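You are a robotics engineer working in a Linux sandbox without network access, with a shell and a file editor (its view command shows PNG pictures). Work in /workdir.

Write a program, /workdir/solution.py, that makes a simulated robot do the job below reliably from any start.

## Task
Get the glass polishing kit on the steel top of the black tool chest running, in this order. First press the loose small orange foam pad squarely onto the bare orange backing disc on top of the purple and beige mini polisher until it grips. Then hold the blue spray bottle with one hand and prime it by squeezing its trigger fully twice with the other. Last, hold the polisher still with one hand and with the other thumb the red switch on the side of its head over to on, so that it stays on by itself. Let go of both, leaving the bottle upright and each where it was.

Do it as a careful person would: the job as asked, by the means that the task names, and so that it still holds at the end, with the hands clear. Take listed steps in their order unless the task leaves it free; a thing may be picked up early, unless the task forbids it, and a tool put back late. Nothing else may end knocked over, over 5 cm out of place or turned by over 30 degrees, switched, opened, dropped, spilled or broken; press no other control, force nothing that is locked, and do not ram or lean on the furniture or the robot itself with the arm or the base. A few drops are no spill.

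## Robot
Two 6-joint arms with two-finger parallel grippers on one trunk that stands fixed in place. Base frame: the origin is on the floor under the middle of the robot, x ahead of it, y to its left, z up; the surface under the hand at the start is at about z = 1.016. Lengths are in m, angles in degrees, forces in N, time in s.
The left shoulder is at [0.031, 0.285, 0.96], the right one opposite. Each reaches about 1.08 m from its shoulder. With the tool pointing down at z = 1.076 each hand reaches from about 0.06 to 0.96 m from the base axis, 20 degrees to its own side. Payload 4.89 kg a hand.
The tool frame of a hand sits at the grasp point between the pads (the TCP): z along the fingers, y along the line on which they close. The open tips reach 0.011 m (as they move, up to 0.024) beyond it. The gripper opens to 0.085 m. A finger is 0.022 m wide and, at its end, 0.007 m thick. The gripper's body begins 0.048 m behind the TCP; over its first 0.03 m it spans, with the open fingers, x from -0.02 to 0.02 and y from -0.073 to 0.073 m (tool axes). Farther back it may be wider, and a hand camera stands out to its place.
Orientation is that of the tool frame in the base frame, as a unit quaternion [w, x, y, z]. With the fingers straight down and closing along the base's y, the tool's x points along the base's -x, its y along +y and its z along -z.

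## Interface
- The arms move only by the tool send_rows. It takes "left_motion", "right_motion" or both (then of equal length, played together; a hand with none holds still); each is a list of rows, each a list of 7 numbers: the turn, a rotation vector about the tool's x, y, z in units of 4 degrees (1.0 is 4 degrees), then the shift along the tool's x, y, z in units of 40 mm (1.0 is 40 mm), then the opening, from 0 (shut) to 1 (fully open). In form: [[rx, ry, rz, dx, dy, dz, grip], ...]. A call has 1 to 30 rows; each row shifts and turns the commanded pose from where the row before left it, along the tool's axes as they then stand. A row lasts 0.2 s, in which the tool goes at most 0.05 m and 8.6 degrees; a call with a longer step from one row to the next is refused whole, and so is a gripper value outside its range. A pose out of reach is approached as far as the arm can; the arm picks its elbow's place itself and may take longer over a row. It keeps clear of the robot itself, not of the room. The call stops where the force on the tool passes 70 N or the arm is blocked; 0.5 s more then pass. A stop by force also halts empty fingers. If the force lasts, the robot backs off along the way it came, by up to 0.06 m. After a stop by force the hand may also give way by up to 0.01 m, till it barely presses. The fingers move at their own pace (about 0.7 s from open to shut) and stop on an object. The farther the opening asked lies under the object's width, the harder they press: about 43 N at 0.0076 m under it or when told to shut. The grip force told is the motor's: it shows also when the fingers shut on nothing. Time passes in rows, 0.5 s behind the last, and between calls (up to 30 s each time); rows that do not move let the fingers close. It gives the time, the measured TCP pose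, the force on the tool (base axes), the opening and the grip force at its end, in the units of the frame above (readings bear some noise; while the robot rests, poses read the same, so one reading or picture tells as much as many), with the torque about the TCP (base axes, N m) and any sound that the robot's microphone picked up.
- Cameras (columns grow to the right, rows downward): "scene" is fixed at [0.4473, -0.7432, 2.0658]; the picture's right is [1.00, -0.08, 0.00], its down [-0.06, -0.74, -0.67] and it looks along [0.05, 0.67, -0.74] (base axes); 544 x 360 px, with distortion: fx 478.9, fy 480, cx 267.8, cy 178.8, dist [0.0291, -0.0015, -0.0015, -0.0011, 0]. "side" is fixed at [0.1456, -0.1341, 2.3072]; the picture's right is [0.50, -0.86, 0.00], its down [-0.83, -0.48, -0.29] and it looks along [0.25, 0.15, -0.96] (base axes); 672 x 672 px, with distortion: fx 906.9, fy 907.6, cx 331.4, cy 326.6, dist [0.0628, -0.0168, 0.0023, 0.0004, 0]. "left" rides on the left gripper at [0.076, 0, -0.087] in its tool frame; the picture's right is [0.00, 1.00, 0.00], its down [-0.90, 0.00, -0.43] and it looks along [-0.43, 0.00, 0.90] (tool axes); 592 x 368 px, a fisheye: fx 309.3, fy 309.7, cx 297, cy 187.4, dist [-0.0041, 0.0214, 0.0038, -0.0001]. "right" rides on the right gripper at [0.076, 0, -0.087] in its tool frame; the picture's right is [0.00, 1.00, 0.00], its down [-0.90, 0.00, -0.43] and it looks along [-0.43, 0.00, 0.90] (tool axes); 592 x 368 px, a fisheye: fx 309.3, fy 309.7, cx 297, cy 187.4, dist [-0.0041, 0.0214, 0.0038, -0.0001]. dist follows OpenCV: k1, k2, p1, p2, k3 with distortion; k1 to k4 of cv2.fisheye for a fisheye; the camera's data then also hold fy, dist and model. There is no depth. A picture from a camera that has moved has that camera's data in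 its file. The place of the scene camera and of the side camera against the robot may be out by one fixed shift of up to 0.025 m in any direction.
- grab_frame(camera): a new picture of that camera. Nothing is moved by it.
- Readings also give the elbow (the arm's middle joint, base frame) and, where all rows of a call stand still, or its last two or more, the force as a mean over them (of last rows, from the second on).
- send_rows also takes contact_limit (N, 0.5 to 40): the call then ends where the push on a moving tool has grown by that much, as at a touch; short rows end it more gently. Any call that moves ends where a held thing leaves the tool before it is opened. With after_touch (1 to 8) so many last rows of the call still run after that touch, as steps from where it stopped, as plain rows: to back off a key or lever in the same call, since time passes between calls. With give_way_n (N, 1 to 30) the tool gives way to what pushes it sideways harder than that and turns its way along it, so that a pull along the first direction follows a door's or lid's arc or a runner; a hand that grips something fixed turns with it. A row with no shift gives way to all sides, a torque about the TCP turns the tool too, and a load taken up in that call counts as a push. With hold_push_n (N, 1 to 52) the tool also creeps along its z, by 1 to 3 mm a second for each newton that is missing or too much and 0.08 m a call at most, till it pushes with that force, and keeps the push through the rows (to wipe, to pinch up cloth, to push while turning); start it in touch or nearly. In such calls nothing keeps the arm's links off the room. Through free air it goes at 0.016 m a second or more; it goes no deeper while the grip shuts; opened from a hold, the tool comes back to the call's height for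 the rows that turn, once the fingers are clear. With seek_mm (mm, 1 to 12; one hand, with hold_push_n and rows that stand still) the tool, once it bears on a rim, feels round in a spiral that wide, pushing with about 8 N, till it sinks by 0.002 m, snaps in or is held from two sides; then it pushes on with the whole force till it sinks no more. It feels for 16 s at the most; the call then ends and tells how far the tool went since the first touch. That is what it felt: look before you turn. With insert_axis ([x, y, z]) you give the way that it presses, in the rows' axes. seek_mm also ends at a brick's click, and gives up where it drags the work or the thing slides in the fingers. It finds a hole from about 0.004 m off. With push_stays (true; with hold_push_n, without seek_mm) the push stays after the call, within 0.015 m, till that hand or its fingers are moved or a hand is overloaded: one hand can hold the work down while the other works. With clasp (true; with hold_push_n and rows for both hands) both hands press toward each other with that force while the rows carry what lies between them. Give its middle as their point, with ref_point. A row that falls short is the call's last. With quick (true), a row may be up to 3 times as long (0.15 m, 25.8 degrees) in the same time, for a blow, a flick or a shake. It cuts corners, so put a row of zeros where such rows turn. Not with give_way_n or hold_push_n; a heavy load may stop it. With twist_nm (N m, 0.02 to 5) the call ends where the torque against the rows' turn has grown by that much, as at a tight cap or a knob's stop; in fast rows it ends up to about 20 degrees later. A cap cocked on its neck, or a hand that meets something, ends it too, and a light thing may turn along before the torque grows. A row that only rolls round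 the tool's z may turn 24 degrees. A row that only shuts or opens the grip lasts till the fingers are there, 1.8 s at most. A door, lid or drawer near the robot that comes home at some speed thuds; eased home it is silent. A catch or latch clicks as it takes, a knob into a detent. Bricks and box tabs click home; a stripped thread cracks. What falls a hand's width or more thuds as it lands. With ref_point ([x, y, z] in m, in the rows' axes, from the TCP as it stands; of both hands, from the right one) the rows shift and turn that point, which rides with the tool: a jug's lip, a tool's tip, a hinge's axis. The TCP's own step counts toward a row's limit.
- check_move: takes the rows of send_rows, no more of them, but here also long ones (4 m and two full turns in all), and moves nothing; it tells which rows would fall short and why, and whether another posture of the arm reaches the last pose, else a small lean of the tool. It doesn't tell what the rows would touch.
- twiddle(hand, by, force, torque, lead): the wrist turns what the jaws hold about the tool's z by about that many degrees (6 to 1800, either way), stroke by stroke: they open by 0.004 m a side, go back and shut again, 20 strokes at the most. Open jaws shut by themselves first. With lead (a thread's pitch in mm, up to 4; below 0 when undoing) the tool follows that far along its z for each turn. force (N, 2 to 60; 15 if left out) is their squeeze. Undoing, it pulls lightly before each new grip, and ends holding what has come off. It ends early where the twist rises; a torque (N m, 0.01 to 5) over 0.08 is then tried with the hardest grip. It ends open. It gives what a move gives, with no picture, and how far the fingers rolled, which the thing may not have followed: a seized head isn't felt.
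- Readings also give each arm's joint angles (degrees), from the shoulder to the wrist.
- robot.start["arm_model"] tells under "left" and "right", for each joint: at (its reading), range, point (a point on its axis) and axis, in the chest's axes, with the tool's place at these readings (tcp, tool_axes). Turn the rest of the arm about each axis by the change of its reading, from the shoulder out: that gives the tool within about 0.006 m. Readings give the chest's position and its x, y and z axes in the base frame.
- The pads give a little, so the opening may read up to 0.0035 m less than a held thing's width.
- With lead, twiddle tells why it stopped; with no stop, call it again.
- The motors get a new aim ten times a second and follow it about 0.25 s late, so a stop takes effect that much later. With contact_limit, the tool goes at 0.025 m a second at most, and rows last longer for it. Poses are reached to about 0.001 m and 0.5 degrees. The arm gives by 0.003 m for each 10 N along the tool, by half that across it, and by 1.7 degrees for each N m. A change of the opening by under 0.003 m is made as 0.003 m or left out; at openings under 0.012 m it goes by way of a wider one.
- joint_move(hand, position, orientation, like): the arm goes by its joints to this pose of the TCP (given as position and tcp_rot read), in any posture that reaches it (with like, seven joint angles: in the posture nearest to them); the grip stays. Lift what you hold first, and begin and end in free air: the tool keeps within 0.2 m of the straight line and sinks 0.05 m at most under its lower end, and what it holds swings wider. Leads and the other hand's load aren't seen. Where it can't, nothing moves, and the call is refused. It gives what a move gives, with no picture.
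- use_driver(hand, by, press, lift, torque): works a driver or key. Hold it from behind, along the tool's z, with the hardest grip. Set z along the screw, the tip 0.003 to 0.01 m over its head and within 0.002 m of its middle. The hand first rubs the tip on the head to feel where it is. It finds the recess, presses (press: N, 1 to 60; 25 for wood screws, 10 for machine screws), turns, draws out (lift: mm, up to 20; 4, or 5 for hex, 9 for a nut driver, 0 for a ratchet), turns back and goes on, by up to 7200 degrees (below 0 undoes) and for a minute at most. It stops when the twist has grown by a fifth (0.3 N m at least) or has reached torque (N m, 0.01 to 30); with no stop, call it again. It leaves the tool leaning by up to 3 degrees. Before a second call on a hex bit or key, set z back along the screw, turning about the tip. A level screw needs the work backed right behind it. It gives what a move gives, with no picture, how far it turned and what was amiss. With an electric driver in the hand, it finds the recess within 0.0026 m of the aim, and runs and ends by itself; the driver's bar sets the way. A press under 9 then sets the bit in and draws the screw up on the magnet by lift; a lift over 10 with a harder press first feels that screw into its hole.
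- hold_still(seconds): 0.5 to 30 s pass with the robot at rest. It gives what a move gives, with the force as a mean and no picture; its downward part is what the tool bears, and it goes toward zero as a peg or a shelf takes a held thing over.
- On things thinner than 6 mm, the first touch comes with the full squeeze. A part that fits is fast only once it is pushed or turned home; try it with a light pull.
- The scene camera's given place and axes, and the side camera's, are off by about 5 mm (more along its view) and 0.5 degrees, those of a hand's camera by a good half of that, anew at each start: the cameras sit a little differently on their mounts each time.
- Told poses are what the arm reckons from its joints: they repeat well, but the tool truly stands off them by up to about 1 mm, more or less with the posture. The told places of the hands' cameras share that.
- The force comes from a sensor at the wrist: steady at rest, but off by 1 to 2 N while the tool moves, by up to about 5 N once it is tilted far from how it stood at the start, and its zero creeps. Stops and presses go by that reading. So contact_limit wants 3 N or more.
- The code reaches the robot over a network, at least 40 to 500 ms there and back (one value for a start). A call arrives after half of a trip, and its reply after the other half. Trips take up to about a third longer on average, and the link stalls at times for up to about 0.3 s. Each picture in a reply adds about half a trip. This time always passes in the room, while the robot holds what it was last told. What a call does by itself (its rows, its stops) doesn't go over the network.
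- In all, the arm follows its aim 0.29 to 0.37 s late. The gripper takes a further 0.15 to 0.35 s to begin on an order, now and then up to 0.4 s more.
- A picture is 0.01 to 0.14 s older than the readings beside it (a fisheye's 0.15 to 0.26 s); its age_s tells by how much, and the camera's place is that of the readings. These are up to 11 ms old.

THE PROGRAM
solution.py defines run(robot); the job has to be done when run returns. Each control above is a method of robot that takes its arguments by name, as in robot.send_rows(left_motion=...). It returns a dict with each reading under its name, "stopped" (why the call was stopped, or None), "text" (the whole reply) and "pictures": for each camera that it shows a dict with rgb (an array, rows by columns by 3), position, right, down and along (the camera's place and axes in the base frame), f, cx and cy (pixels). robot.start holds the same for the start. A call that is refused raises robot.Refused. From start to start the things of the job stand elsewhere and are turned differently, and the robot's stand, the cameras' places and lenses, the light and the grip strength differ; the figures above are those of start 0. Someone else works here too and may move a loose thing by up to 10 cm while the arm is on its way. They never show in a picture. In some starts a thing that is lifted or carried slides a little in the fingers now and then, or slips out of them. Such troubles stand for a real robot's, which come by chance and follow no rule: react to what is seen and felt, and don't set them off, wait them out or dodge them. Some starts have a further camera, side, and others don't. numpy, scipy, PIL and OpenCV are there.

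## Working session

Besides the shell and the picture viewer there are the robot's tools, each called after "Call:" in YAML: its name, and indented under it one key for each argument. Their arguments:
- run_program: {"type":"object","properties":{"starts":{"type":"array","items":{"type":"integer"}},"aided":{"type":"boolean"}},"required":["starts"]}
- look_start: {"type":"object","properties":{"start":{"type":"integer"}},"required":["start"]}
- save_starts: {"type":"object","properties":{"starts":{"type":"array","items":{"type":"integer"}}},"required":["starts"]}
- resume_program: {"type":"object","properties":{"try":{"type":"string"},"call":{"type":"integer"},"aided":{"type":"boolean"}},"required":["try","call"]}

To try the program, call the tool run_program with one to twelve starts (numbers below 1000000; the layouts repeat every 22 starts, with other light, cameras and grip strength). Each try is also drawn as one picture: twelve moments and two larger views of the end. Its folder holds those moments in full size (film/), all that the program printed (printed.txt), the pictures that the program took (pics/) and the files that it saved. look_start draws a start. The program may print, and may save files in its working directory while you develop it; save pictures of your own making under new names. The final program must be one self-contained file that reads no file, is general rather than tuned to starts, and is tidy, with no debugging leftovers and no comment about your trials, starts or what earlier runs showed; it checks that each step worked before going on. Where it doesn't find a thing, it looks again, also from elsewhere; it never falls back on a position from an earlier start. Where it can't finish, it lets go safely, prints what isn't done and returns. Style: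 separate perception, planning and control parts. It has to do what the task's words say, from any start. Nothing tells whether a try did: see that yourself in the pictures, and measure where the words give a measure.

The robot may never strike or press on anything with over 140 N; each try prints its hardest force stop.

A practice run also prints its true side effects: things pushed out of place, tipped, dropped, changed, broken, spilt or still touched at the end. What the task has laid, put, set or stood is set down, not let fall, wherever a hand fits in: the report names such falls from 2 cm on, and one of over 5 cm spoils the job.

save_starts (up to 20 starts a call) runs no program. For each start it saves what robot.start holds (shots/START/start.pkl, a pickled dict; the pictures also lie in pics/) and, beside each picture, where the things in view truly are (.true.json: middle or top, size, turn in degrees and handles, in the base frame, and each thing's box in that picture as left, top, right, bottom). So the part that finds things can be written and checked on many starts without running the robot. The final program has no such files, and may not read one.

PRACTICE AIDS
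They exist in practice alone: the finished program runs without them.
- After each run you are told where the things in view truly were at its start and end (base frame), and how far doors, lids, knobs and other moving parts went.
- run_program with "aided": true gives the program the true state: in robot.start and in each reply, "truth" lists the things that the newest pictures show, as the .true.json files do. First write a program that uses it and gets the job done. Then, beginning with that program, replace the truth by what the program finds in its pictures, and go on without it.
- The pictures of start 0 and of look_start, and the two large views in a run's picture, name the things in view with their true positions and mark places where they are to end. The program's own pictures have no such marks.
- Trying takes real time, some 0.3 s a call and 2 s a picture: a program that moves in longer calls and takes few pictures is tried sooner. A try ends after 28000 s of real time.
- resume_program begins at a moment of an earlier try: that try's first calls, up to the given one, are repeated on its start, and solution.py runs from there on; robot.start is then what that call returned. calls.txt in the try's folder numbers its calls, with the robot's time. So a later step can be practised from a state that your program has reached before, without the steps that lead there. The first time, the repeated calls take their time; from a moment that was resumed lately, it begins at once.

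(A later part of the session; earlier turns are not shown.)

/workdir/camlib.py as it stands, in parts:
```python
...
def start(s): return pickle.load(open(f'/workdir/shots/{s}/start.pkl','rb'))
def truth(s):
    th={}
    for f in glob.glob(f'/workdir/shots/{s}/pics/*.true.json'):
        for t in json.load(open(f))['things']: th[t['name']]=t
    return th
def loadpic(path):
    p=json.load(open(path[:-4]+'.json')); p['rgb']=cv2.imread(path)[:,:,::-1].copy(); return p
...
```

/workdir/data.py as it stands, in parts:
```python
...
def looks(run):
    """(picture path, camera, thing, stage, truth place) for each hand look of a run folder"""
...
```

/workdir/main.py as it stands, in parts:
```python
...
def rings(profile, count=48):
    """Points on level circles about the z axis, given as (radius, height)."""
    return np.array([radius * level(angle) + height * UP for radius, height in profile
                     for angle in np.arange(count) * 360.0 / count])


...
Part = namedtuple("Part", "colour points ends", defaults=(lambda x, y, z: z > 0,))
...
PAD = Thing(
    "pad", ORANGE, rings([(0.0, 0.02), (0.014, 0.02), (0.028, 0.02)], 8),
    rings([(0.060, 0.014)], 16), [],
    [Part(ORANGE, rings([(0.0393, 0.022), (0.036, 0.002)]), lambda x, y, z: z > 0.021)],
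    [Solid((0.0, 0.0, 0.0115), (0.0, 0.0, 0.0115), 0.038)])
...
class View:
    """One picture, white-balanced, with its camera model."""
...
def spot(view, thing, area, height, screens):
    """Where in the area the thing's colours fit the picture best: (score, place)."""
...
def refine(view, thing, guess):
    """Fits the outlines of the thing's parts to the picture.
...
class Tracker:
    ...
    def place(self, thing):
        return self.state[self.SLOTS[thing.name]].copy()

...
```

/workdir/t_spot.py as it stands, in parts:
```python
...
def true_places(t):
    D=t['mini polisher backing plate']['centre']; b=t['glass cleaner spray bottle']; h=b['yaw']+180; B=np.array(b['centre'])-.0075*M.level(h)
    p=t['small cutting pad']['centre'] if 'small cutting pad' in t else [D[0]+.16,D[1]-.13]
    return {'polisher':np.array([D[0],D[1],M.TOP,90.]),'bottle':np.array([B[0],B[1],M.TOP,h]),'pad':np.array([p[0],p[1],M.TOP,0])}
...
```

```bash
cd /workdir && sed -n 860,1300p main.py; cat t_held.py; cat dev_suffix.py; cat data.py
```

```text
    def stances(self):
        return {side: Stance(hand.read("joint angles")[self.planner.arms[side].used], hand.opening)
                for side, hand in self.hands.items()}

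    def go(self, side, goal, step=0.045):
        """Takes a hand to the goal by a clear way; False if it was stopped."""
        corners = self.planner.route(side, self.stances(), goal, self.carrying and side == "right")
        if corners is None:
            raise Unfinished(f"the {side} hand has no clear way")
        return self.hands[side].travel(corners, step)

    def reach(self, side, goal):
        if not (self.go(side, goal) or self.go(side, goal)):
            raise Unfinished(f"the {side} hand is held up")

    def screens(self, thing):
        """What could be taken for the thing, or hide it: the arms, and the disc for the pad."""
        balls = np.vstack([self.planner.arms[side].links(stance.joints)
                           for side, stance in self.stances().items()]) + (0, 0, 0, 0.01)
        if thing is PAD and POLISHER.name in self.tracker.standing:
            disc = self.tracker.place(POLISHER)[:3] + DISC_HEIGHT * UP
            balls = np.vstack([balls, np.r_[disc, 0.03 + 2 * self.tracker.doubt(POLISHER)[0]]])
        return balls

    def find(self, thing, views):
        place = locate(views, thing, self.screens(thing))
        if place is not None:
            self.tracker.reset(thing, place, 0.015)
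        return place is not None

    def search(self, thing):
        """Looks for the thing with the fixed cameras, then with all from one lookout after another."""
        self.find(thing, [self.link.view(name) for name in self.link.cameras if name not in SIDES])
        for lookout in itertools.islice(self.lookouts[thing.name], len(LOOKOUTS)):
            for side, hand in self.hands.items():
                if hand.opening == OPEN:
                    self.reach(side, lookout[side])
            if self.find(thing, [self.link.view(camera) for camera in self.link.cameras]):
                return
        raise Unfinished(f"the {thing.name} can't be found")

    def observe(self, side, thing):
        """Measures the thing with a hand's camera; gives the picture if it shows the thing."""
        view = self.link.view(side)
        sighting = recognise(view, thing, self.tracker.expected(view, thing), self.screens(thing))
        if sighting is None:
            return None
        self.tracker.update(view, thing, sighting)
        return view

    def close_in(self, side, thing, stations):
        """Looks at the thing from each station in turn, and starts over if it has been moved."""
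        for _ in range(7):
            for station in stations:
                before = self.tracker.place(thing)
                self.reach(side, station())
                if self.observe(side, thing) is None:
                    self.tracker.reset(thing, before, 0.03)
                    self.search(thing)
                    break
                if apart(before, self.tracker.place(thing)) > 0.012:
                    break
            else:
                return
        raise Unfinished(f"the {thing.name} can't be measured")

    # The steps

    def survey(self):
        """Finds the kit and measures the bottle and the polisher from close by."""
        views = [View(camera, picture) for camera, picture in self.link.reading["pictures"].items()]
        found = {thing.name: self.find(thing, views) for thing in (POLISHER, BOTTLE, PAD)}
        for side, hand in self.hands.items():
            rise = HOME[side].position[2] - hand.aim.position[2]
            if rise > 0.01:
                hand.travel([moved(hand.aim, rise * UP)])
        for thing in (POLISHER, BOTTLE):
            if not found[thing.name]:
                self.search(thing)
        self.planner.note_cabinet()
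        self.close_in("left", BOTTLE, [self.planner.over_bottle])
        self.reach("left", HOME["left"])
        if not found[PAD.name]:
            self.search(PAD)
        self.close_in("right", POLISHER, [lambda: self.planner.over_disc(80),
                                          lambda: self.planner.over_disc(0)])

    def fit_pad(self):
        for _ in range(6):
            if self.take_pad() and self.set_pad() and self.pad_offset() < 0.0025:
                break
        else:
            raise Unfinished("the pad doesn't lie squarely on the disc")
        self.press_pad()
        self.tracker.take_away(PAD)
        self.tracker.standing[POLISHER.name] = POLISHER_WITH_PAD

    def pad_offset(self):
        return apart(self.tracker.place(PAD), self.tracker.place(POLISHER))

    def take_pad(self):
        hand, grasp = self.right, self.planner.pad_grasp
        if self.tracker.place(PAD)[2] < TOP + 0.05:
            self.close_in("right", PAD, [lambda: backed(grasp(), 0.075), lambda: backed(grasp(), 0.028)])
        goal = grasp()
        self.reach("right", backed(goal, 0.025))
        if not hand.feel(goal, 4.0):
            hand.grip(0.058)
            self.carrying = self.holds_pad()
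        if not self.carrying:
            hand.grip(OPEN)
            hand.travel([backed(goal, 0.04)])
            self.observe("right", PAD)
        return self.carrying

    def holds_pad(self):
        return self.right.grips(0.05, 0.07, 2.0)

    def set_pad(self):
        """Sets the held pad down on the disc and looks where it lies."""
        hand, hang = self.right, self.right.aim.position - self.tracker.place(PAD)[:3]
        self.tracker.take_away(PAD)
        if self.bring_pad(hang):
            met = hand.feel(moved(hand.aim, -0.022 * UP), 3.0, 0.0015)
            if self.holds_pad() and not met:
                raise Unfinished("the pad doesn't meet the disc")
        self.carrying = False
        hand.grip(OPEN)
        if hand.aim.position[2] > TOP + DISC_HEIGHT:
            hand.travel([moved(hand.aim, (TOP + 0.15 - hand.aim.position[2]) * UP)])
        self.reach("right", self.planner.over_disc(0))
        self.tracker.reset(PAD, self.tracker.place(POLISHER) + np.r_[DISC_HEIGHT * UP, 0.0], 0.01)
        if self.observe("right", PAD) is not None:
            return True
        self.tracker.take_away(PAD)
        self.search(PAD)
        return False

    def bring_pad(self, hang):
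        """Brings the pad to just over the disc, low for as long as it can; False if it slips out."""
        hand, high = self.right, TOP + DISC_HEIGHT + 0.016

        def carry(where, height):
            self.go("right", Pose(np.r_[where[:2], height] + hang, hand.aim.axes), 0.025)
            return self.holds_pad()

        foot, disc = hand.aim.position - hang, self.tracker.place(POLISHER)
        if foot[2] > TOP + 0.05:
            return carry(foot, high) and carry(disc, high)
        beside = disc[:3] + unit((foot - disc[:3]) * (1, 1, 0)) * min(0.11, apart(disc, foot))
        low = Pose(np.r_[beside[:2], TOP + 0.012] + hang, hand.aim.axes)
        if not carry(foot, TOP + 0.012):
            return False
        if self.planner.roomy("right", self.stances(), low) and not carry(beside, TOP + 0.012):
            return False
        for _ in range(3):
            if not carry(beside, high):
                return False
            if self.observe("right", POLISHER) is not None:
                return carry(self.tracker.place(POLISHER), high)
            self.search(POLISHER)
            beside = self.tracker.place(POLISHER)[:3] + 0.11 * level(-50)
        raise Unfinished("the disc can't be seen")

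    def press_pad(self):
        """Presses on the pad's middle with shut fingers until it snaps on."""
        hand, snaps, lookout = self.right, self.link.count("snap"), self.right.aim
        middle = self.tracker.place(PAD)[:3] + PAD_HEIGHT * UP
        over = backed(Pose(middle + 0.008 * UP, lookout.axes), 0.024)
        hand.travel([over])
        hand.grip(0.0)
        for force in (22.0, 30.0, 38.0):
            hand.feel(moved(over, -0.026 * UP), force, 0.00125)
            hand.travel([over])
            if self.link.count("snap") > snaps:
                break
        hand.grip(OPEN)
        if self.link.count("snap") == snaps and not self.pad_resists():
            raise Unfinished("the pad doesn't grip")
        if self.observe("right", PAD) is None or self.pad_offset() > 0.006:
            raise Unfinished("the pad doesn't sit squarely")

    def pad_resists(self):
        """Tries the pad with a light pull."""
        hand, over = self.right, self.right.aim
        low = Pose(self.tracker.place(PAD)[:3] + (PAD_HEIGHT + 0.001) * UP, over.axes)
        hand.travel([low])
        idle = hand.read("force")[2]
        hand.grip(0.064)
        for lift in (0.002, 0.003, 0.004, 0.005):
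            hand.move([moved(low, lift * UP)])
            resists = hand.read("force")[2] < idle - 3.0
            if resists:
                break
        hand.move([low])
        hand.grip(OPEN)
        hand.travel([over])
        return resists

    def prime_bottle(self):
        self.reach("right", HOME["right"])
        self.hold(BOTTLE, BOTTLE_WAIST, self.planner.bottle_grasp, 0.08, 0.070,
                  [self.planner.over_bottle])
        strokes = 0
        for _ in range(4):
            self.aim_at(BOTTLE, self.planner.trigger_touch, 0.075, 0.025)
            ahead = level(self.tracker.place(BOTTLE)[3])
            ready = moved(self.planner.trigger_touch(self.stances()), 0.018 * ahead)
            self.reach("right", moved(ready, 0.015 * ahead))
            self.right.grip(0.0)
            self.right.travel([ready])
            while strokes < 2 and self.squeeze_trigger(ready, ahead):
                strokes += 1
            self.right.travel([moved(ready, 0.03 * ahead)])
            self.right.grip(OPEN)
            if strokes == 2:
                break
        else:
            raise Unfinished(f"the trigger was squeezed fully {strokes} times")
        self.reach("right", HOME["right"])
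        self.release(0.08)
        held_at = self.tracker.place(BOTTLE)
        if self.observe("left", BOTTLE) is None or apart(held_at, self.tracker.place(BOTTLE)) > 0.006:
            self.close_in("left", BOTTLE, [self.planner.over_bottle])

    def hold(self, thing, point, grasp, distance, width, stations):
        """Closes the left hand on the thing where it stands."""
        hand = self.left
        for _ in range(4):
            self.close_in("left", thing, stations + [lambda: backed(grasp(), distance)])
            goal = grasp()
            self.reach("left", backed(goal, distance - 0.005))
            if not hand.feel(goal, 5.0):
                hand.grip(width - 0.010)
                if hand.grips(width - 0.006, width + 0.005, 12.0):
                    self.tracker.centre_in(thing, goal, point)
                    return
            self.release(distance - np.linalg.norm(goal.position - hand.aim.position))
        raise Unfinished(f"the {thing.name} can't be held")

    def release(self, distance):
        self.left.grip(OPEN)
        self.left.travel([backed(self.left.aim, distance)], 0.02)

    def aim_at(self, thing, touch, distance, rise):
        """Measures the held thing with the right camera, from in front of where it is touched."""
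        for _ in range(3):
            before = touch(self.stances())
            self.reach("right", moved(backed(before, distance), rise * UP))
            seen = self.observe("right", thing) is not None
            if seen and apart(before.position, touch(self.stances()).position) < 0.012:
                return
            distance += 0.0 if seen else 0.03

    def squeeze_trigger(self, ready, ahead):
        """One stroke, on past the pump's click until the trigger meets its stop, and back."""
        hand, clicks = self.right, self.link.count("click")
        idle, full = hand.read("force"), False
        for depth in np.arange(0.034, 0.047, 0.0025):
            full = (hand.feel(moved(ready, -depth * ahead), 26.0, 0.004)
                    or (hand.read("force") - idle) @ ahead > 15.0)
            if full:
                break
        hand.travel([ready], 0.01)
        return full and self.link.count("click") > clicks and self.left.grips(0.06, 0.078, 10.0)

    def switch_on(self):
        self.hold(POLISHER_WITH_PAD, HANDLE, self.planner.polisher_grasp, 0.115, 0.062, [])
        for _ in range(3):
            self.aim_at(POLISHER_SIDE, self.planner.switch_touch, 0.04, 0.0)
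            lookout = self.right.aim
            self.thumb_switch()
            self.reach("right", lookout)
            self.right.grip(OPEN)
            if self.running():
                break
        else:
            raise Unfinished("the polisher doesn't start")
        self.release(0.115)
        if not self.running():
            raise Unfinished("the polisher doesn't stay on")

    def thumb_switch(self):
        """Presses the rocker in small steps until it clicks over."""
        hand, clicks = self.right, self.link.count("click")
        outward = level(self.tracker.place(POLISHER)[3] + 90)
        touch = self.planner.switch_touch(self.stances())
        hand.grip(0.0)
        self.reach("right", moved(touch, 0.010 * outward))
        for depth in np.arange(0.0, 0.009, 0.0015):
            met = hand.feel(moved(touch, -depth * outward), 10.0, 0.002)
            if met or self.link.count("click") > clicks:
                break
        hand.travel([moved(touch, 0.012 * outward)], 0.01)

    def running(self):
        view = self.link.view("right")
        return lamp_lit(view, self.tracker.expected(view, POLISHER))

    def withdraw(self):
        """Sets down what is carried, lets go and takes both hands home."""
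        if self.carrying:
            self.right.feel(Pose(np.r_[self.right.aim.position[:2], TOP + 0.018], self.right.aim.axes), 3.0)
            self.carrying = False
        for side in ("right", "left"):
            hand = self.hands[side]
            if hand.opening > 0.0 and hand.opening < OPEN:
                hand.grip(OPEN)
            self.go(side, HOME[side])


def run(robot):
    job = Job(robot)
    steps = [("finding the kit", job.survey), ("fitting the pad", job.fit_pad),
             ("priming the bottle", job.prime_bottle), ("switching the polisher on", job.switch_on)]
    try:
        while steps:
            steps[0][1]()
            print("Done:", steps.pop(0)[0])
    except (Unfinished, robot.Refused) as reason:
        print(f"Stopped because {reason}. Not done:", ", ".join(name for name, _ in steps))
    try:
        job.withdraw()
    except (Unfinished, robot.Refused) as reason:
        print(f"The hands aren't back home because {reason}.")
import cv2,sys
from data import *; from t_fit import draw, grid
from scipy.optimize import least_squares
np.set_printoptions(precision=1,suppress=True,linewidth=200)
D=[]
for run in sorted(glob.glob('runs/00[789]_*')):
    L=open(run+('/log.txt' if run[7]!='7' else '/printed.txt')).read().split('\n')
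    P=lambda l:np.array(re.search(r' p\[([^\]]*)\]',l)[1].split(),float); A=lambda l,k:np.array(re.search(k+r'\[([^\]]*)\]',l)[1].split(),float)
    i=[k for k,l in enumerate(L) if 'SEE' in l and 'carry' in L[k-1]][0]; tcp=P(L[i-1]); disc=A(L[i],'-> '); cam=A(L[i],'cam')/1e3
    pad=A([l for l in L[:i] if 'SEE' in l and 'pad/' in l][-1],'-> '); g=[l for l in L[:i] if 'take_pad right n7' in l][-1]
    j=[k for k,l in enumerate(L) if 'set_pad right n17' in l][0]; rel=P(L[j]); S=A([l for l in L[j:] if 'SEE' in l][0],'-> ')
    p=[l[0] for l in looks(run) if 'carry' in l[3]][0]; v=M.View('right',C.loadpic(p))
    hang=P(g)-pad[:3]; exp=np.r_[tcp-hang-v.axes@cam,0]
    D.append((run,v,exp,hang,rel,S,float(re.search(r' w([\d.]+)',L[i-1])[1])))
def thing(a,b,a2,b2,z2=.003): return M.PAD._replace(parts=[M.Part(M.ORANGE,np.vstack([M.rings([(1,0)])*(a,b,0)+(0,0,.022),M.rings([(1,0)])*(a2,b2,0)+(0,0,z2)]))])
th=thing(.040,.0315,.037,.029); E=[]
for run,v,exp,*_ in D:
    s=M.refine(v,th,exp); q,nn=M.outline(v,th.parts[0],s.place); px=v.project(M.put(s.place,q)); g=M.edges(v,M.ORANGE,px,nn,6); k=np.isfinite(g); E.append(((px+nn*g[:,None])[k],nn[k]))
def res(x):
    pts=thing(*x[:4]/1e3).parts[0].points; out=[x[4:]*np.tile([1,.3,1],len(D))*3]
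    for i,((run,v,exp,*_),(e,nn)) in enumerate(zip(D,E)):
        out.append((v.project(M.put(exp+np.r_[x[4+3*i:7+3*i]/1e3,0],pts))@nn.T).max(0)-np.sum(e*nn,1))
    return np.concatenate(out)
r=least_squares(res,np.r_[40,31.5,37,29,np.zeros(3*len(D))],loss='soft_l1',max_nfev=20); print(r.x[:4],np.median(abs(r.fun)))
th=thing(*r.x[:4]/1e3); ims=[]; R=[]
for run,v,exp,hang,rel,S,w in D:
    s=M.refine(v,th,exp); d=s.place[:3]-exp[:3]; act=(S[:3]-(rel-hang))[:2]
    print(run[5:],'inhand',d*1e3,'%.0f'%s.place[3],'actual',act*1e3,np.round(s.shown,2),w); R.append(np.r_[d*1e3,act*1e3])
    ims.append(cv2.resize(draw(v,th,s.place,name=run[-8:]),None,fx=.7,fy=.7,interpolation=cv2.INTER_AREA))
R=np.array(R); print('sd actual',R[:,3:].std(0),'mean',R[:,3:].mean(0),'sd resid',(R[:,3:]-R[:,:2]).std(0).round(2).tolist(),'mean',(R[:,3:]-R[:,:2]).mean(0))
grid(ims[:4],4,'v/a.jpg')


# ---- development logging ----
np.set_printoptions(precision=4, suppress=True, linewidth=220)
import sys as _sys, time as _time
def _who():
    f = _sys._getframe(2); names = []
    while f is not None:
        if isinstance(f.f_locals.get("self"), Job): names.append(f.f_code.co_name)
        f = f.f_back
    return ">".join(names[::-1])
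_state = {"n": 0, "pic": 0}
def _log(*a):
    with open("log.txt", "a") as f: print(*a, file=f)
_send = Link.send
def send(self, side, rows, **options):
    ok = _send(self, side, rows, **options); r = self.reading; _state["n"] += 1
    _log("#%d t%.1f %s %s n%d %s p%s f%s w%.4f g%.1f %s %s" % (_state["n"], r["time_s"], _who(), side, len(rows), options or "", np.array(r[side + "_position"]),
          np.round(r[side + "_force"], 1), r[side + "_width"], r[side + "_finger_force"], (r["stopped"] or "").replace("the force on the tool changed by as much as was asked; the commanded pose now lies on the row's line, as far along as the tool got", "TOUCH"), re.findall(r"heard: (.*)", r.get("text") or "") or ""))
    return ok
Link.send = send
_view = Link.view
def view(self, camera):
    _state["n"] += 1; _state["pic"] += 1
    return _view(self, camera)
Link.view = view
_update = Tracker.update
def update(self, view, thing, sighting):
    _update(self, view, thing, sighting)
    _log("   SEE #%d %s %s/%d seen%s shown%s -> %s sd%s cam%s" % (_state["n"], view.camera, thing.name, len(thing.parts), sighting.place, np.round(sighting.shown, 2), self.place(thing),
          np.round(self.doubt(thing) * (1e3, 1e3, 1e3, 1), 1), np.round(1e3 * self.state[self.SLOTS[view.camera]], 1)))
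Tracker.update = update
_recognise = recognise
def recognise(view, thing, expected, screens):
    s = _recognise(view, thing, expected, screens)
    if s is None: _log("   MISS #%d %s %s expected %s" % (_state["n"], view.camera, thing.name, expected))
    return s
_locate = locate
def locate(views, thing, screens):
    p = _locate(views, thing, screens); _log("   LOCATE", thing.name, p); return p
_lamp = lamp_lit
def lamp_lit(view, place):
    r = _lamp(view, place); _log("   LAMP", r, place); return r
import main as M, camlib as C, numpy as np, glob, re, os
from t_spot import true_places
def looks(run):
    """(picture path, camera, thing, stage, truth place) for each hand look of a run folder"""
    s=int(run.split('start')[-1]); T=true_places(C.truth(s%22))
    f=run+'/log.txt' if os.path.exists(run+'/log.txt') else run+'/printed.txt'
    calls=[l.split() for l in open(run+'/calls.txt')]; grabs=[int(c[0]) for c in calls if c[-1]=='grab_frame']
    pics=[p for p in sorted(glob.glob(run+'/pics/*.png')) if not os.path.basename(p).startswith('000')]
    assert len(pics)==len(grabs),(run,len(pics),len(grabs)); path=dict(zip(grabs,pics)); out=[]; stage=''; pos=None
    for l in open(f):
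        if l.startswith('#'): stage=l.split()[2]
        m=re.match(r'\s+(SEE|MISS) #(\d+) (\w+) (\w+)(/\d)?',l)
        if not m: continue
        n,cam,name=int(m[2]),m[3],m[4]; t=T[name].copy()
        th={'bottle':M.BOTTLE,'pad':M.PAD,'polisher':M.POLISHER}[name]
        if name=='polisher' and stage.startswith('switch'): th=M.POLISHER_WITH_PAD if cam=='left' else M.POLISHER_SIDE
        if name=='pad' and 'take_pad' not in stage: t=T['polisher']+(0,0,.099,0)
        if stage.endswith('switch_on') or 'switch_on>release' in stage: continue
        out.append((path[n],cam,th,stage,t))
    return out
```

```bash
cd /workdir && cat runs/009_start126/log.txt | cut -c1-230 | head -70; sed -i "s/if 'take_pad right n7' in l/if re.search(r'take_pad right n\\\\d+ \\\\{',l)/; s/if 'set_pad right n17' in l/if re.search(r'set_pad right n\\\\d+ \\\\{',l)/" t_held.py; python t_held.py
```

```text
   LOCATE polisher [ 0.5961 -0.0161  1.016  92.    ]
   LOCATE bottle [  0.471    0.2915   1.016  224.    ]
   LOCATE pad [ 0.7594 -0.1489  1.016   0.    ]
#1 t3.2 survey left n4  p[0.4264 0.2083 1.326 ] f[ 0.   0.1 -0.8] w0.0853 g0.1  
#2 t5.2 survey right n4  p[ 0.3732 -0.1047  1.306 ] f[ 0.  -0.1 -0.5] w0.0853 g0.0  
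#3 t7.5 survey>close_in>reach>go left n6  p[0.4164 0.3168 1.2962] f[-0.7 -0.4 -0.4] w0.0853 g0.1  
   SEE #4 left bottle/2 seen[  0.4699   0.2866   1.0166 234.1765] shown[0.99 1.  ] -> [  0.4702   0.2867   1.016  234.1711] sd[3.6 3.2 0.7 1.1] cam[ 0.2 -0.2  0.4]
#5 t10.4 survey>reach>go left n6  p[0.3598 0.3301 1.3258] f[ 0.1  0.3 -0.6] w0.0853 g0.1  
#6 t14.1 survey>close_in>reach>go right n13  p[ 0.5962 -0.0161  1.1683] f[ 0.   0.  -0.4] w0.0853 g0.1  
   SEE #7 right polisher/3 seen[ 0.6032 -0.0175  1.0165 89.3195] shown[1.   0.   0.97] -> [ 0.603  -0.0173  1.016  89.3245] sd[3.  3.2 0.7 1.1] cam[ 0.3 -0.1  0.5]
#8 t18.4 survey>close_in>reach>go right n13  p[ 0.603  -0.0176  1.1687] f[-0.3  0.3  0.2] w0.0853 g0.1  
   SEE #9 right polisher/3 seen[ 0.6011 -0.0214  1.017  89.798 ] shown[1.   0.88 0.94] -> [ 0.6001 -0.0184  1.016  89.6418] sd[0.8 0.8 0.7 0.6] cam[ 2.9 -1.4  0.1]
#10 t21.6 fit_pad>take_pad>close_in>reach>go right n7  p[ 0.7598 -0.1486  1.1129] f[-0.2  0.  -0.6] w0.0853 g0.1  
   SEE #11 right pad/1 seen[ 0.7601 -0.1516  1.0173 -0.1504] shown[1.] -> [ 0.7591 -0.1487  1.016  -0.1522] sd[1.2 1.1 0.7 5.1] cam[ 2.9 -1.4  0.3]
#12 t24.2 fit_pad>take_pad>close_in>reach>go right n4  p[ 0.7589 -0.1481  1.0658] f[ 0.  -0.1  0.1] w0.0853 g0.0  
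   SEE #13 right pad/1 seen[ 0.7604 -0.1516  1.0171 -0.4705] shown[1.] -> [ 0.7592 -0.1487  1.0161 -0.317 ] sd[1.1 1.  0.7 3.6] cam[ 2.9 -1.5  0.4]
#14 t26.8 fit_pad>take_pad>reach>go right n3  p[ 0.7591 -0.148   1.0627] f[ 0.3 -0.4 -0.1] w0.0853 g0.1  
#15 t29.3 fit_pad>take_pad right n7 {'contact_limit': 4.0} p[ 0.7592 -0.148   1.0382] f[-0.1 -0.6  0.3] w0.0853 g0.1  
#16 t31.0 fit_pad>take_pad right n1  p[ 0.7589 -0.1481  1.0405] f[-1.  -0.3  3.9] w0.0603 g6.0  
#17 t32.7 fit_pad>set_pad>bring_pad>carry>go right n3  p[ 0.7591 -0.148   1.0496] f[ 0.2 -0.2 -0.6] w0.0603 g5.9  
#18 t35.4 fit_pad>set_pad>bring_pad>carry>go right n8  p[ 0.6857 -0.0878  1.1531] f[ 0.2 -0.2  0.2] w0.0603 g5.5  
   SEE #19 right polisher/3 seen[ 0.6012 -0.0202  1.0155 90.5681] shown[1. 0. 0.] -> [ 0.6001 -0.0183  1.016  89.6497] sd[0.7 0.8 0.6 0.6] cam[ 2.8 -1.3  0.4]
#20 t38.5 fit_pad>set_pad>bring_pad>carry>go right n7  p[ 0.6003 -0.0177  1.1528] f[ 0.4 -0.6 -0.4] w0.0603 g5.6  
#21 t41.8 fit_pad>set_pad right n17 {'contact_limit': 3.0} p[ 0.6005 -0.0178  1.1391] f[ 0.1 -0.2  0.6] w0.0603 g5.6 stopped in row 12 (right hand): TOUCH 
#22 t43.6 fit_pad>set_pad right n1  p[ 0.6006 -0.0178  1.1391] f[0.2 0.1 0.4] w0.0853 g0.1  
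#23 t45.4 fit_pad>set_pad right n3  p[ 0.6005 -0.0176  1.1657] f[ 0.5 -0.1 -0.6] w0.0853 g0.0  
#24 t47.1 fit_pad>set_pad>reach>go right n3  p[ 0.6002 -0.0186  1.1678] f[ 0.2  0.1 -0.6] w0.0853 g0.1  
   SEE #25 right pad/1 seen[ 0.6018 -0.0189  1.116  88.961 ] shown[0.99] -> [ 0.6008 -0.0161  1.115  88.9765] sd[1.2 1.  0.7 4.8] cam[ 2.8 -1.4  0.4]
#26 t49.4 fit_pad>press_pad right n3  p[ 0.6007 -0.0159  1.1699] f[ 0.2 -0.3 -0.3] w0.0853 g0.0  
#27 t51.7 fit_pad>press_pad right n1  p[ 0.6006 -0.016   1.1701] f[ 0.1  0.  -0.5] w0.0000 g29.8  
#28 t56.2 fit_pad>press_pad right n23 {'contact_limit': 22.0} p[ 0.6005 -0.0159  1.1604] f[-0.2 -0.4  0.4] w0.0000 g29.7 stopped in row 18 (right hand): TOUCH 
#29 t57.9 fit_pad>press_pad right n3  p[ 0.6011 -0.016   1.1701] f[ 0.  -0.2 -0.3] w0.0000 g29.8  
#30 t63.6 fit_pad>press_pad right n23 {'contact_limit': 30.0} p[ 0.6004 -0.0159  1.1596] f[ 0.5 -0.3 28.8] w0.0000 g26.9  
#31 t65.3 fit_pad>press_pad right n3  p[ 0.6008 -0.0161  1.1709] f[ 0.3 -0.3 -0.1] w0.0000 g30.2  
#32 t71.0 fit_pad>press_pad right n23 {'contact_limit': 38.0} p[ 0.6004 -0.016   1.1595] f[ 0.7 -0.3 26.4] w0.0000 g27.2  
#33 t72.7 fit_pad>press_pad right n3  p[ 0.6007 -0.0168  1.1717] f[ 0.3 -0.1 -0.1] w0.0000 g29.6  
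#34 t75.4 fit_pad>press_pad right n1  p[ 0.6007 -0.0168  1.1717] f[ 0.1  0.1 -0.2] w0.0853 g0.1  
#35 t77.0 fit_pad>press_pad>pad_resists right n3  p[ 0.6007 -0.0167  1.1408] f[ 0.  -0.3  0.1] w0.0853 g0.0  
#36 t78.9 fit_pad>press_pad>pad_resists right n1  p[ 0.6008 -0.0166  1.1423] f[-0.3 -0.4  2.8] w0.0655 g4.2  
#37 t80.6 fit_pad>press_pad>pad_resists right n3  p[ 0.6007 -0.0166  1.1432] f[-0.6 -0.1 -0.2] w0.0653 g2.8  
#38 t82.3 fit_pad>press_pad>pad_resists right n3  p[ 0.6007 -0.0167  1.144 ] f[-0.4  0.   0. ] w0.0653 g3.2  
#39 t84.0 fit_pad>press_pad>pad_resists right n3  p[ 0.6009 -0.0165  1.145 ] f[-0.2  0.1 -0.6] w0.0653 g3.1  
#40 t85.6 fit_pad>press_pad>pad_resists right n3  p[ 0.6007 -0.0166  1.1458] f[-0.2  0.3 -0.5] w0.0653 g2.6  
#41 t87.3 fit_pad>press_pad>pad_resists right n3  p[ 0.6006 -0.0166  1.1421] f[-0.1 -0.1  3. ] w0.0655 g3.8  
#42 t89.0 fit_pad>press_pad>pad_resists right n1  p[ 0.6006 -0.0166  1.1412] f[0.1 0.  0.3] w0.0853 g0.1  
#43 t90.7 fit_pad>press_pad>pad_resists right n3  p[ 0.6007 -0.0166  1.1716] f[ 0.2 -0.1 -0.2] w0.0853 g0.0  
#44 t94.0 withdraw>go right n11  p[ 0.3601 -0.2803  1.3091] f[ 0.3  0.3 -0.2] w0.0853 g0.0  
#45 t95.7 withdraw>go right n3  p[ 0.3603 -0.2802  1.306 ] f[0.2 0.3 0.1] w0.0853 g0.1  
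#46 t97.4 withdraw>go left n3  p[0.3596 0.3301 1.3256] f[-0.3  0.1  0.1] w0.0853 g0.0  
[40.  29.8 34.9 28.4] 0.33650012262819473
007_start0 inhand [-1.3 -0.3 -1.5] 0 actual [-0.5 -0.2] [1.] 0.06
007_start3 inhand [-1.3  1.  -2.8] 0 actual [-0.2  1.1] [1.] 0.0599
007_start8 inhand [-2.2  1.  -1.4] -0 actual [-0.2  0.7] [1.] 0.06
008_start1 inhand [-0.8 -0.6 -0.7] -0 actual [ 0.2 -0.3] [1.] 0.0605
008_start13 inhand [-0.8 -1.6 -1.5] -1 actual [-0.3 -1.7] [1.] 0.0605
008_start15 inhand [-0.5  1.7 -1.1] -1 actual [0.3 1.5] [1.] 0.0604
008_start18 inhand [-1.4  0.1 -2.4] 0 actual [ 0.3 -0.1] [1.] 0.0605
008_start2 inhand [-1.6 -0.7 -2.7] -0 actual [-0.2 -0.5] [1.] 0.0605
008_start4 inhand [-1.4  1.2 -2.2] 0 actual [-1.2  1. ] [1.] 0.0603
008_start6 inhand [-1.8 -0.5 -1.4] 0 actual [-0.2 -0.4] [1.] 0.0604
008_start9 inhand [-1.4  0.7 -2. ] -1 actual [-0.6  0.5] [1.] 0.0599
009_start101 inhand [-2.5  0.1 -0.6] 0 actual [-0.8  0.3] [1.] 0.0601
009_start102 inhand [-1.4  1.8 -1.4] -1 actual [-0.6  1.7] [1.] 0.0604
009_start113 inhand [-1.5  1.4 -1. ] -0 actual [-0.3  0.8] [1.] 0.0604
009_start115 inhand [-0.8 -0.1 -2.5] -1 actual [ 0.  -0.6] [1.] 0.0599
009_start117 inhand [-2.   1.4 -1.3] 0 actual [-0.8  1.6] [1.] 0.0604
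009_start120 inhand [-1.9  1.1 -0.4] -1 actual [-0.4  0.7] [1.] 0.06
009_start121 inhand [-1.2 -0.8 -0.8] 0 actual [-0.2 -0.8] [1.] 0.0605
009_start122 inhand [-1.1  2.4 -1.7] 0 actual [0.2 2.1] [1.] 0.0595
009_start126 inhand [-1.4  2.4 -1. ] -1 actual [0.3 2.4] [1.] 0.0603
009_start127 inhand [-0.8 -2.6 -1.2] -1 actual [-0.1 -2.5] [1.] 0.0601
009_start129 inhand [-1.9 -0.3 -0.6] -0 actual [-0.3 -0.3] [1.] 0.0598
009_start131 inhand [-0.9  0.6 -2.4] 0 actual [-0.3  0.6] [1.] 0.0592
sd actual [0.4 1.2] mean [-0.3  0.3] sd resid [0.44, 0.23] mean [ 1.1 -0.1]
```

```bash
cd /workdir && cat > t_padbias.py <<'EOF'
from data import *
np.set_printoptions(precision=2,suppress=True,linewidth=200)
D=[]
for run in sorted(glob.glob('runs/00[789]_*')):
    if run.endswith('126'): continue
    L=looks(run)
    d=[l for l in L if l[2] is M.POLISHER and l[3].startswith('survey')][-1]
    p=[l for l in L if 'press_pad' in l[3]][-1]
    t=[l for l in L if 'take_pad' in l[3]][-1]
    vd,vp,vt=(M.View('right',C.loadpic(x[0])) for x in (d,p,t))
    sd=M.refine(vd,M.POLISHER,d[4])
    D.append((vd,sd,vp,p[4],vt,t[4],d[4]))
def drop(v,place,h,z):
    q=place[:3]+h*M.UP; r=q-v.position; return q+r*((z+h-q[2])/r[2])
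for r,h in [(.0393,.022),(.0393,.021),(.0393,.0205),(.039,.022),(.039,.021),(.0396,.021),(.0396,.020),(.040,.020),(.040,.019)]:
    th=M.PAD._replace(parts=[M.Part(M.ORANGE,M.rings([(r,h),(.036,.002)]),lambda x,y,z:z>h-.001)]); R=[]
    for vd,sd,vp,tp,vt,tt,td in D:
        s=M.refine(vp,th,tp); s2=M.refine(vt,th,tt)
        a=drop(vp,s.place,h,tp[2]); b=drop(vd,sd.place,.096,1.016); c=drop(vt,s2.place,h,1.016)
        R.append(np.r_[(a-b)[:2],s.place[2]-.099-sd.place[2],(c-tt[:3])[:2]-(b-td[:3])[:2],s2.place[2]-sd.place[2],(b-td[:3])[:2]]*1e3)
    R=np.array(R); print(r,h,R.mean(0),R.std(0))
EOF
python t_padbias.py
```

```text
0.0393 0.022 [-1.16  0.09 -1.46 -0.11 -0.01 -0.31 -0.04 -0.42] [0.51 0.31 0.21 0.66 0.22 0.37 2.51 2.06]
0.0393 0.021 [-0.55  0.09 -0.43  0.68 -0.02  0.72 -0.04 -0.42] [0.51 0.3  0.22 0.77 0.22 0.39 2.51 2.06]
0.0393 0.0205 [-0.25  0.09  0.1   1.05 -0.02  1.26 -0.04 -0.42] [0.51 0.3  0.23 0.81 0.22 0.36 2.51 2.06]
0.039 0.022 [-1.09  0.1  -0.66 -0.06 -0.01  0.44 -0.04 -0.42] [0.51 0.31 0.24 0.66 0.22 0.4  2.51 2.06]
0.039 0.021 [-0.5   0.09  0.4   0.71 -0.02  1.49 -0.04 -0.42] [0.51 0.3  0.22 0.76 0.22 0.4  2.51 2.06]
0.0396 0.021 [-0.59  0.09 -1.29  0.61 -0.02 -0.01 -0.04 -0.42] [0.5  0.3  0.23 0.77 0.22 0.35 2.51 2.06]
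0.0396 0.02 [ 0.01  0.09 -0.24  1.4  -0.02  1.01 -0.04 -0.42] [0.5  0.29 0.25 0.89 0.21 0.38 2.51 2.06]
0.04 0.02 [-0.07  0.09 -1.35  1.29 -0.02  0.08 -0.04 -0.42] [0.51 0.3  0.26 0.9  0.22 0.34 2.51 2.06]
0.04 0.019 [ 0.53  0.09 -0.31  2.05 -0.03  1.14 -0.04 -0.42] [0.5  0.29 0.27 1.07 0.21 0.35 2.51 2.06]
```

View /workdir/v/a.jpg

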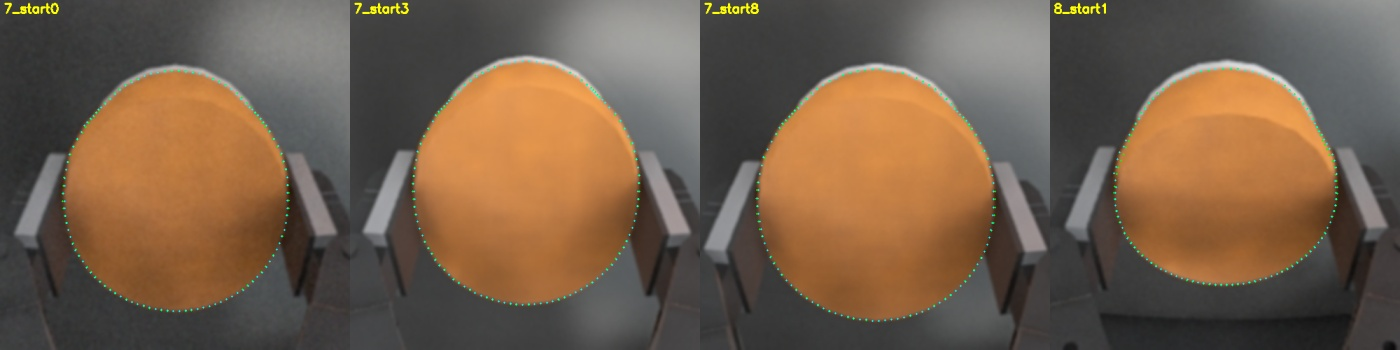

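```bash
cd /workdir && cp main.py main_v2.py && cat t_spot.py | head -40; ls shots | wc -l; cat > t_fixed.py <<'EOF'
import main as M, camlib as C, numpy as np, pickle, glob, time
from t_spot import true_places
np.set_printoptions(precision=0,suppress=True,linewidth=200)
for d in sorted(glob.glob('shots/*'),key=lambda d:int(d.split('/')[1])):
    s=int(d.split('/')[1]); st=pickle.load(open(d+'/start.pkl','rb')); T=true_places(C.truth(s))
    V=[M.View(c,p) for c,p in st['pictures'].items() if c not in M.SIDES]; o=[]; t=time.time()
    for th in (M.POLISHER,M.BOTTLE):
        for v in V:
            sc,p=M.spot(v,th,M.WORK_AREA,M.TOP,np.zeros((0,4))); o.append('%s %s %.2f %s'%(th.name[:3],v.camera[:2],sc,None if p is None else (p-T[th.name])[:2]*1e3))
    print(s,' | '.join(o),'%.1fs'%(time.time()-t))
EOF
python t_fixed.py 2>&1 | tail -44
```

```text
import main as M, camlib as C, numpy as np, time
np.set_printoptions(precision=3,suppress=True,linewidth=200)
def true_places(t):
    D=t['mini polisher backing plate']['centre']; b=t['glass cleaner spray bottle']; h=b['yaw']+180; B=np.array(b['centre'])-.0075*M.level(h)
    p=t['small cutting pad']['centre'] if 'small cutting pad' in t else [D[0]+.16,D[1]-.13]
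    return {'polisher':np.array([D[0],D[1],M.TOP,90.]),'bottle':np.array([B[0],B[1],M.TOP,h]),'pad':np.array([p[0],p[1],M.TOP,0])}
class R:
    def __init__(s,d): s.start=d
if __name__=='__main__':
  for s in range(22):
    d=C.start(s); T=true_places(C.truth(s)); V={c:M.View(c,p) for c,p in d['pictures'].items()}; J=M.Job(R(d))
    for th in (M.POLISHER,M.BOTTLE,M.PAD):
        out=[]
        for c in ('scene','side','left','right'):
            sc,pl=M.spot(V[c],th,M.WORK_AREA,M.TOP,J.screens(th))
            out.append('%s %.2f'%(c[:2],sc)+(' %4d %4d'%(1000*np.linalg.norm((pl-T[th.name])[:2]),M.wrapped(pl[3]-T[th.name][3])) if pl is not None else ' '*10))
        for cams in (('scene','left','right'),('scene','side','left','right')):
            ok=J.find(th,[V[c] for c in cams]); pl=J.tracker.place(th); out.append('=> %4d %4d'%(1000*M.apart(pl,T[th.name]),M.wrapped(pl[3]-T[th.name][3])) if ok else '=> none     ')
        print('%2d %-9s'%(s,th.name),' | '.join(out))
22
0 pol sc 0.77 [ -6. -12.] | pol si 0.91 [ -6. -18.] | bot sc 0.61 [-102.  -37.] | bot si 0.58 [-24.  -7.] 0.5s
1 pol sc 0.88 [-10. -12.] | pol si 0.83 [-10. -12.] | bot sc 0.93 [-15.  -6.] | bot si 1.00 [-15. -12.] 0.4s
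2 pol sc 0.45 [4. 4.] | pol si 0.81 [10. 10.] | bot sc 0.98 [ 8. -3.] | bot si 0.71 [8. 3.] 0.4s
3 pol sc 0.65 [-14.   8.] | pol si 0.75 [-8. -4.] | bot sc 0.91 [-18.   2.] | bot si 0.99 [-12.  -4.] 0.4s
4 pol sc 0.88 [-6. 12.] | pol si 0.92 [ 6. 12.] | bot sc 0.94 [-10.  16.] | bot si 0.76 [ 8. 22.] 0.4s
5 pol sc 0.74 [-12. -12.] | pol si 0.84 [-12. -18.] | bot sc 1.00 [-18. -19.] | bot si 0.89 [-12. -19.] 0.4s
6 pol sc 0.75 [-16.  -2.] | pol si 0.64 [-4. -8.] | bot sc 0.83 [-14.  -7.] | bot si 1.00 [  4. -13.] 0.4s
7 pol sc 0.68 [-20.   2.] | pol si 0.78 [-14.  20.] | bot sc 0.74 [185. 229.] | bot si 1.00 [-13.  19.] 0.4s
8 pol sc 0.88 [-8. -4.] | pol si 0.64 [-8.  2.] | bot sc 0.90 [-10.   2.] | bot si 0.89 [-16.   8.] 0.4s
9 pol sc 0.61 [-2. 24.] | pol si 0.68 [ 4. 18.] | bot sc 0.97 [-5.  6.] | bot si 1.00 [ 1. 24.] 0.4s
10 pol sc 0.63 [ 4. -4.] | pol si 0.84 [ 4. -4.] | bot sc 0.52 [ 5. -4.] | bot si 0.82 [ 5. -4.] 0.4s
11 pol sc 0.67 [  6. -12.] | pol si 0.84 [ 12. -12.] | bot sc 0.57 [  9. -17.] | bot si 0.80 [ 15. -17.] 0.4s
12 pol sc 0.70 [-26.  26.] | pol si 0.89 [-14.  -4.] | bot sc 1.00 [-14.   5.] | bot si 0.97 [-14.  -1.] 0.4s
13 pol sc 0.90 [20. -6.] | pol si 0.84 [20.  0.] | bot sc 0.89 [ 13. -13.] | bot si 1.00 [13. -1.] 0.4s
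14 pol sc 0.77 [-10. -12.] | pol si 0.60 [-10.  -6.] | bot sc 0.62 [-19. -27.] | bot si 1.00 [-13.  -9.] 0.4s
15 pol sc 0.82 [-16.  -4.] | pol si 0.85 [-16.   2.] | bot sc 1.00 [ -4. -16.] | bot si 0.90 [-10.   2.] 0.4s
16 pol sc 0.77 [ 6. 16.] | pol si 0.72 [-6. 10.] | bot sc 1.00 [2. 4.] | bot si 1.00 [-4. 10.] 0.4s
17 pol sc 0.50 [-14.  30.] | pol si 0.89 [ 4. 18.] | bot sc 0.82 [-1. 14.] | bot si 1.00 [ 5. 26.] 0.4s
18 pol sc 0.83 [-16.  -6.] | pol si 0.71 [-10.   0.] | bot sc 0.90 [-20.  -6.] | bot si 0.87 [-8. 12.] 0.4s
19 pol sc 0.75 [ -8. -12.] | pol si 0.66 [-14.  -6.] | bot sc 0.80 [-12. -14.] | bot si 0.58 [-12.  -8.] 0.4s
20 pol sc 0.74 [ 4. 12.] | pol si 0.95 [ 4. 12.] | bot sc 0.93 [3. 6.] | bot si 1.00 [ 3. 18.] 0.4s
21 pol sc 0.72 [-12.  -6.] | pol si 0.74 [ -6. -12.] | bot sc 0.82 [-16.  -5.] | bot si 0.85 [-16.  -5.] 0.4s
```

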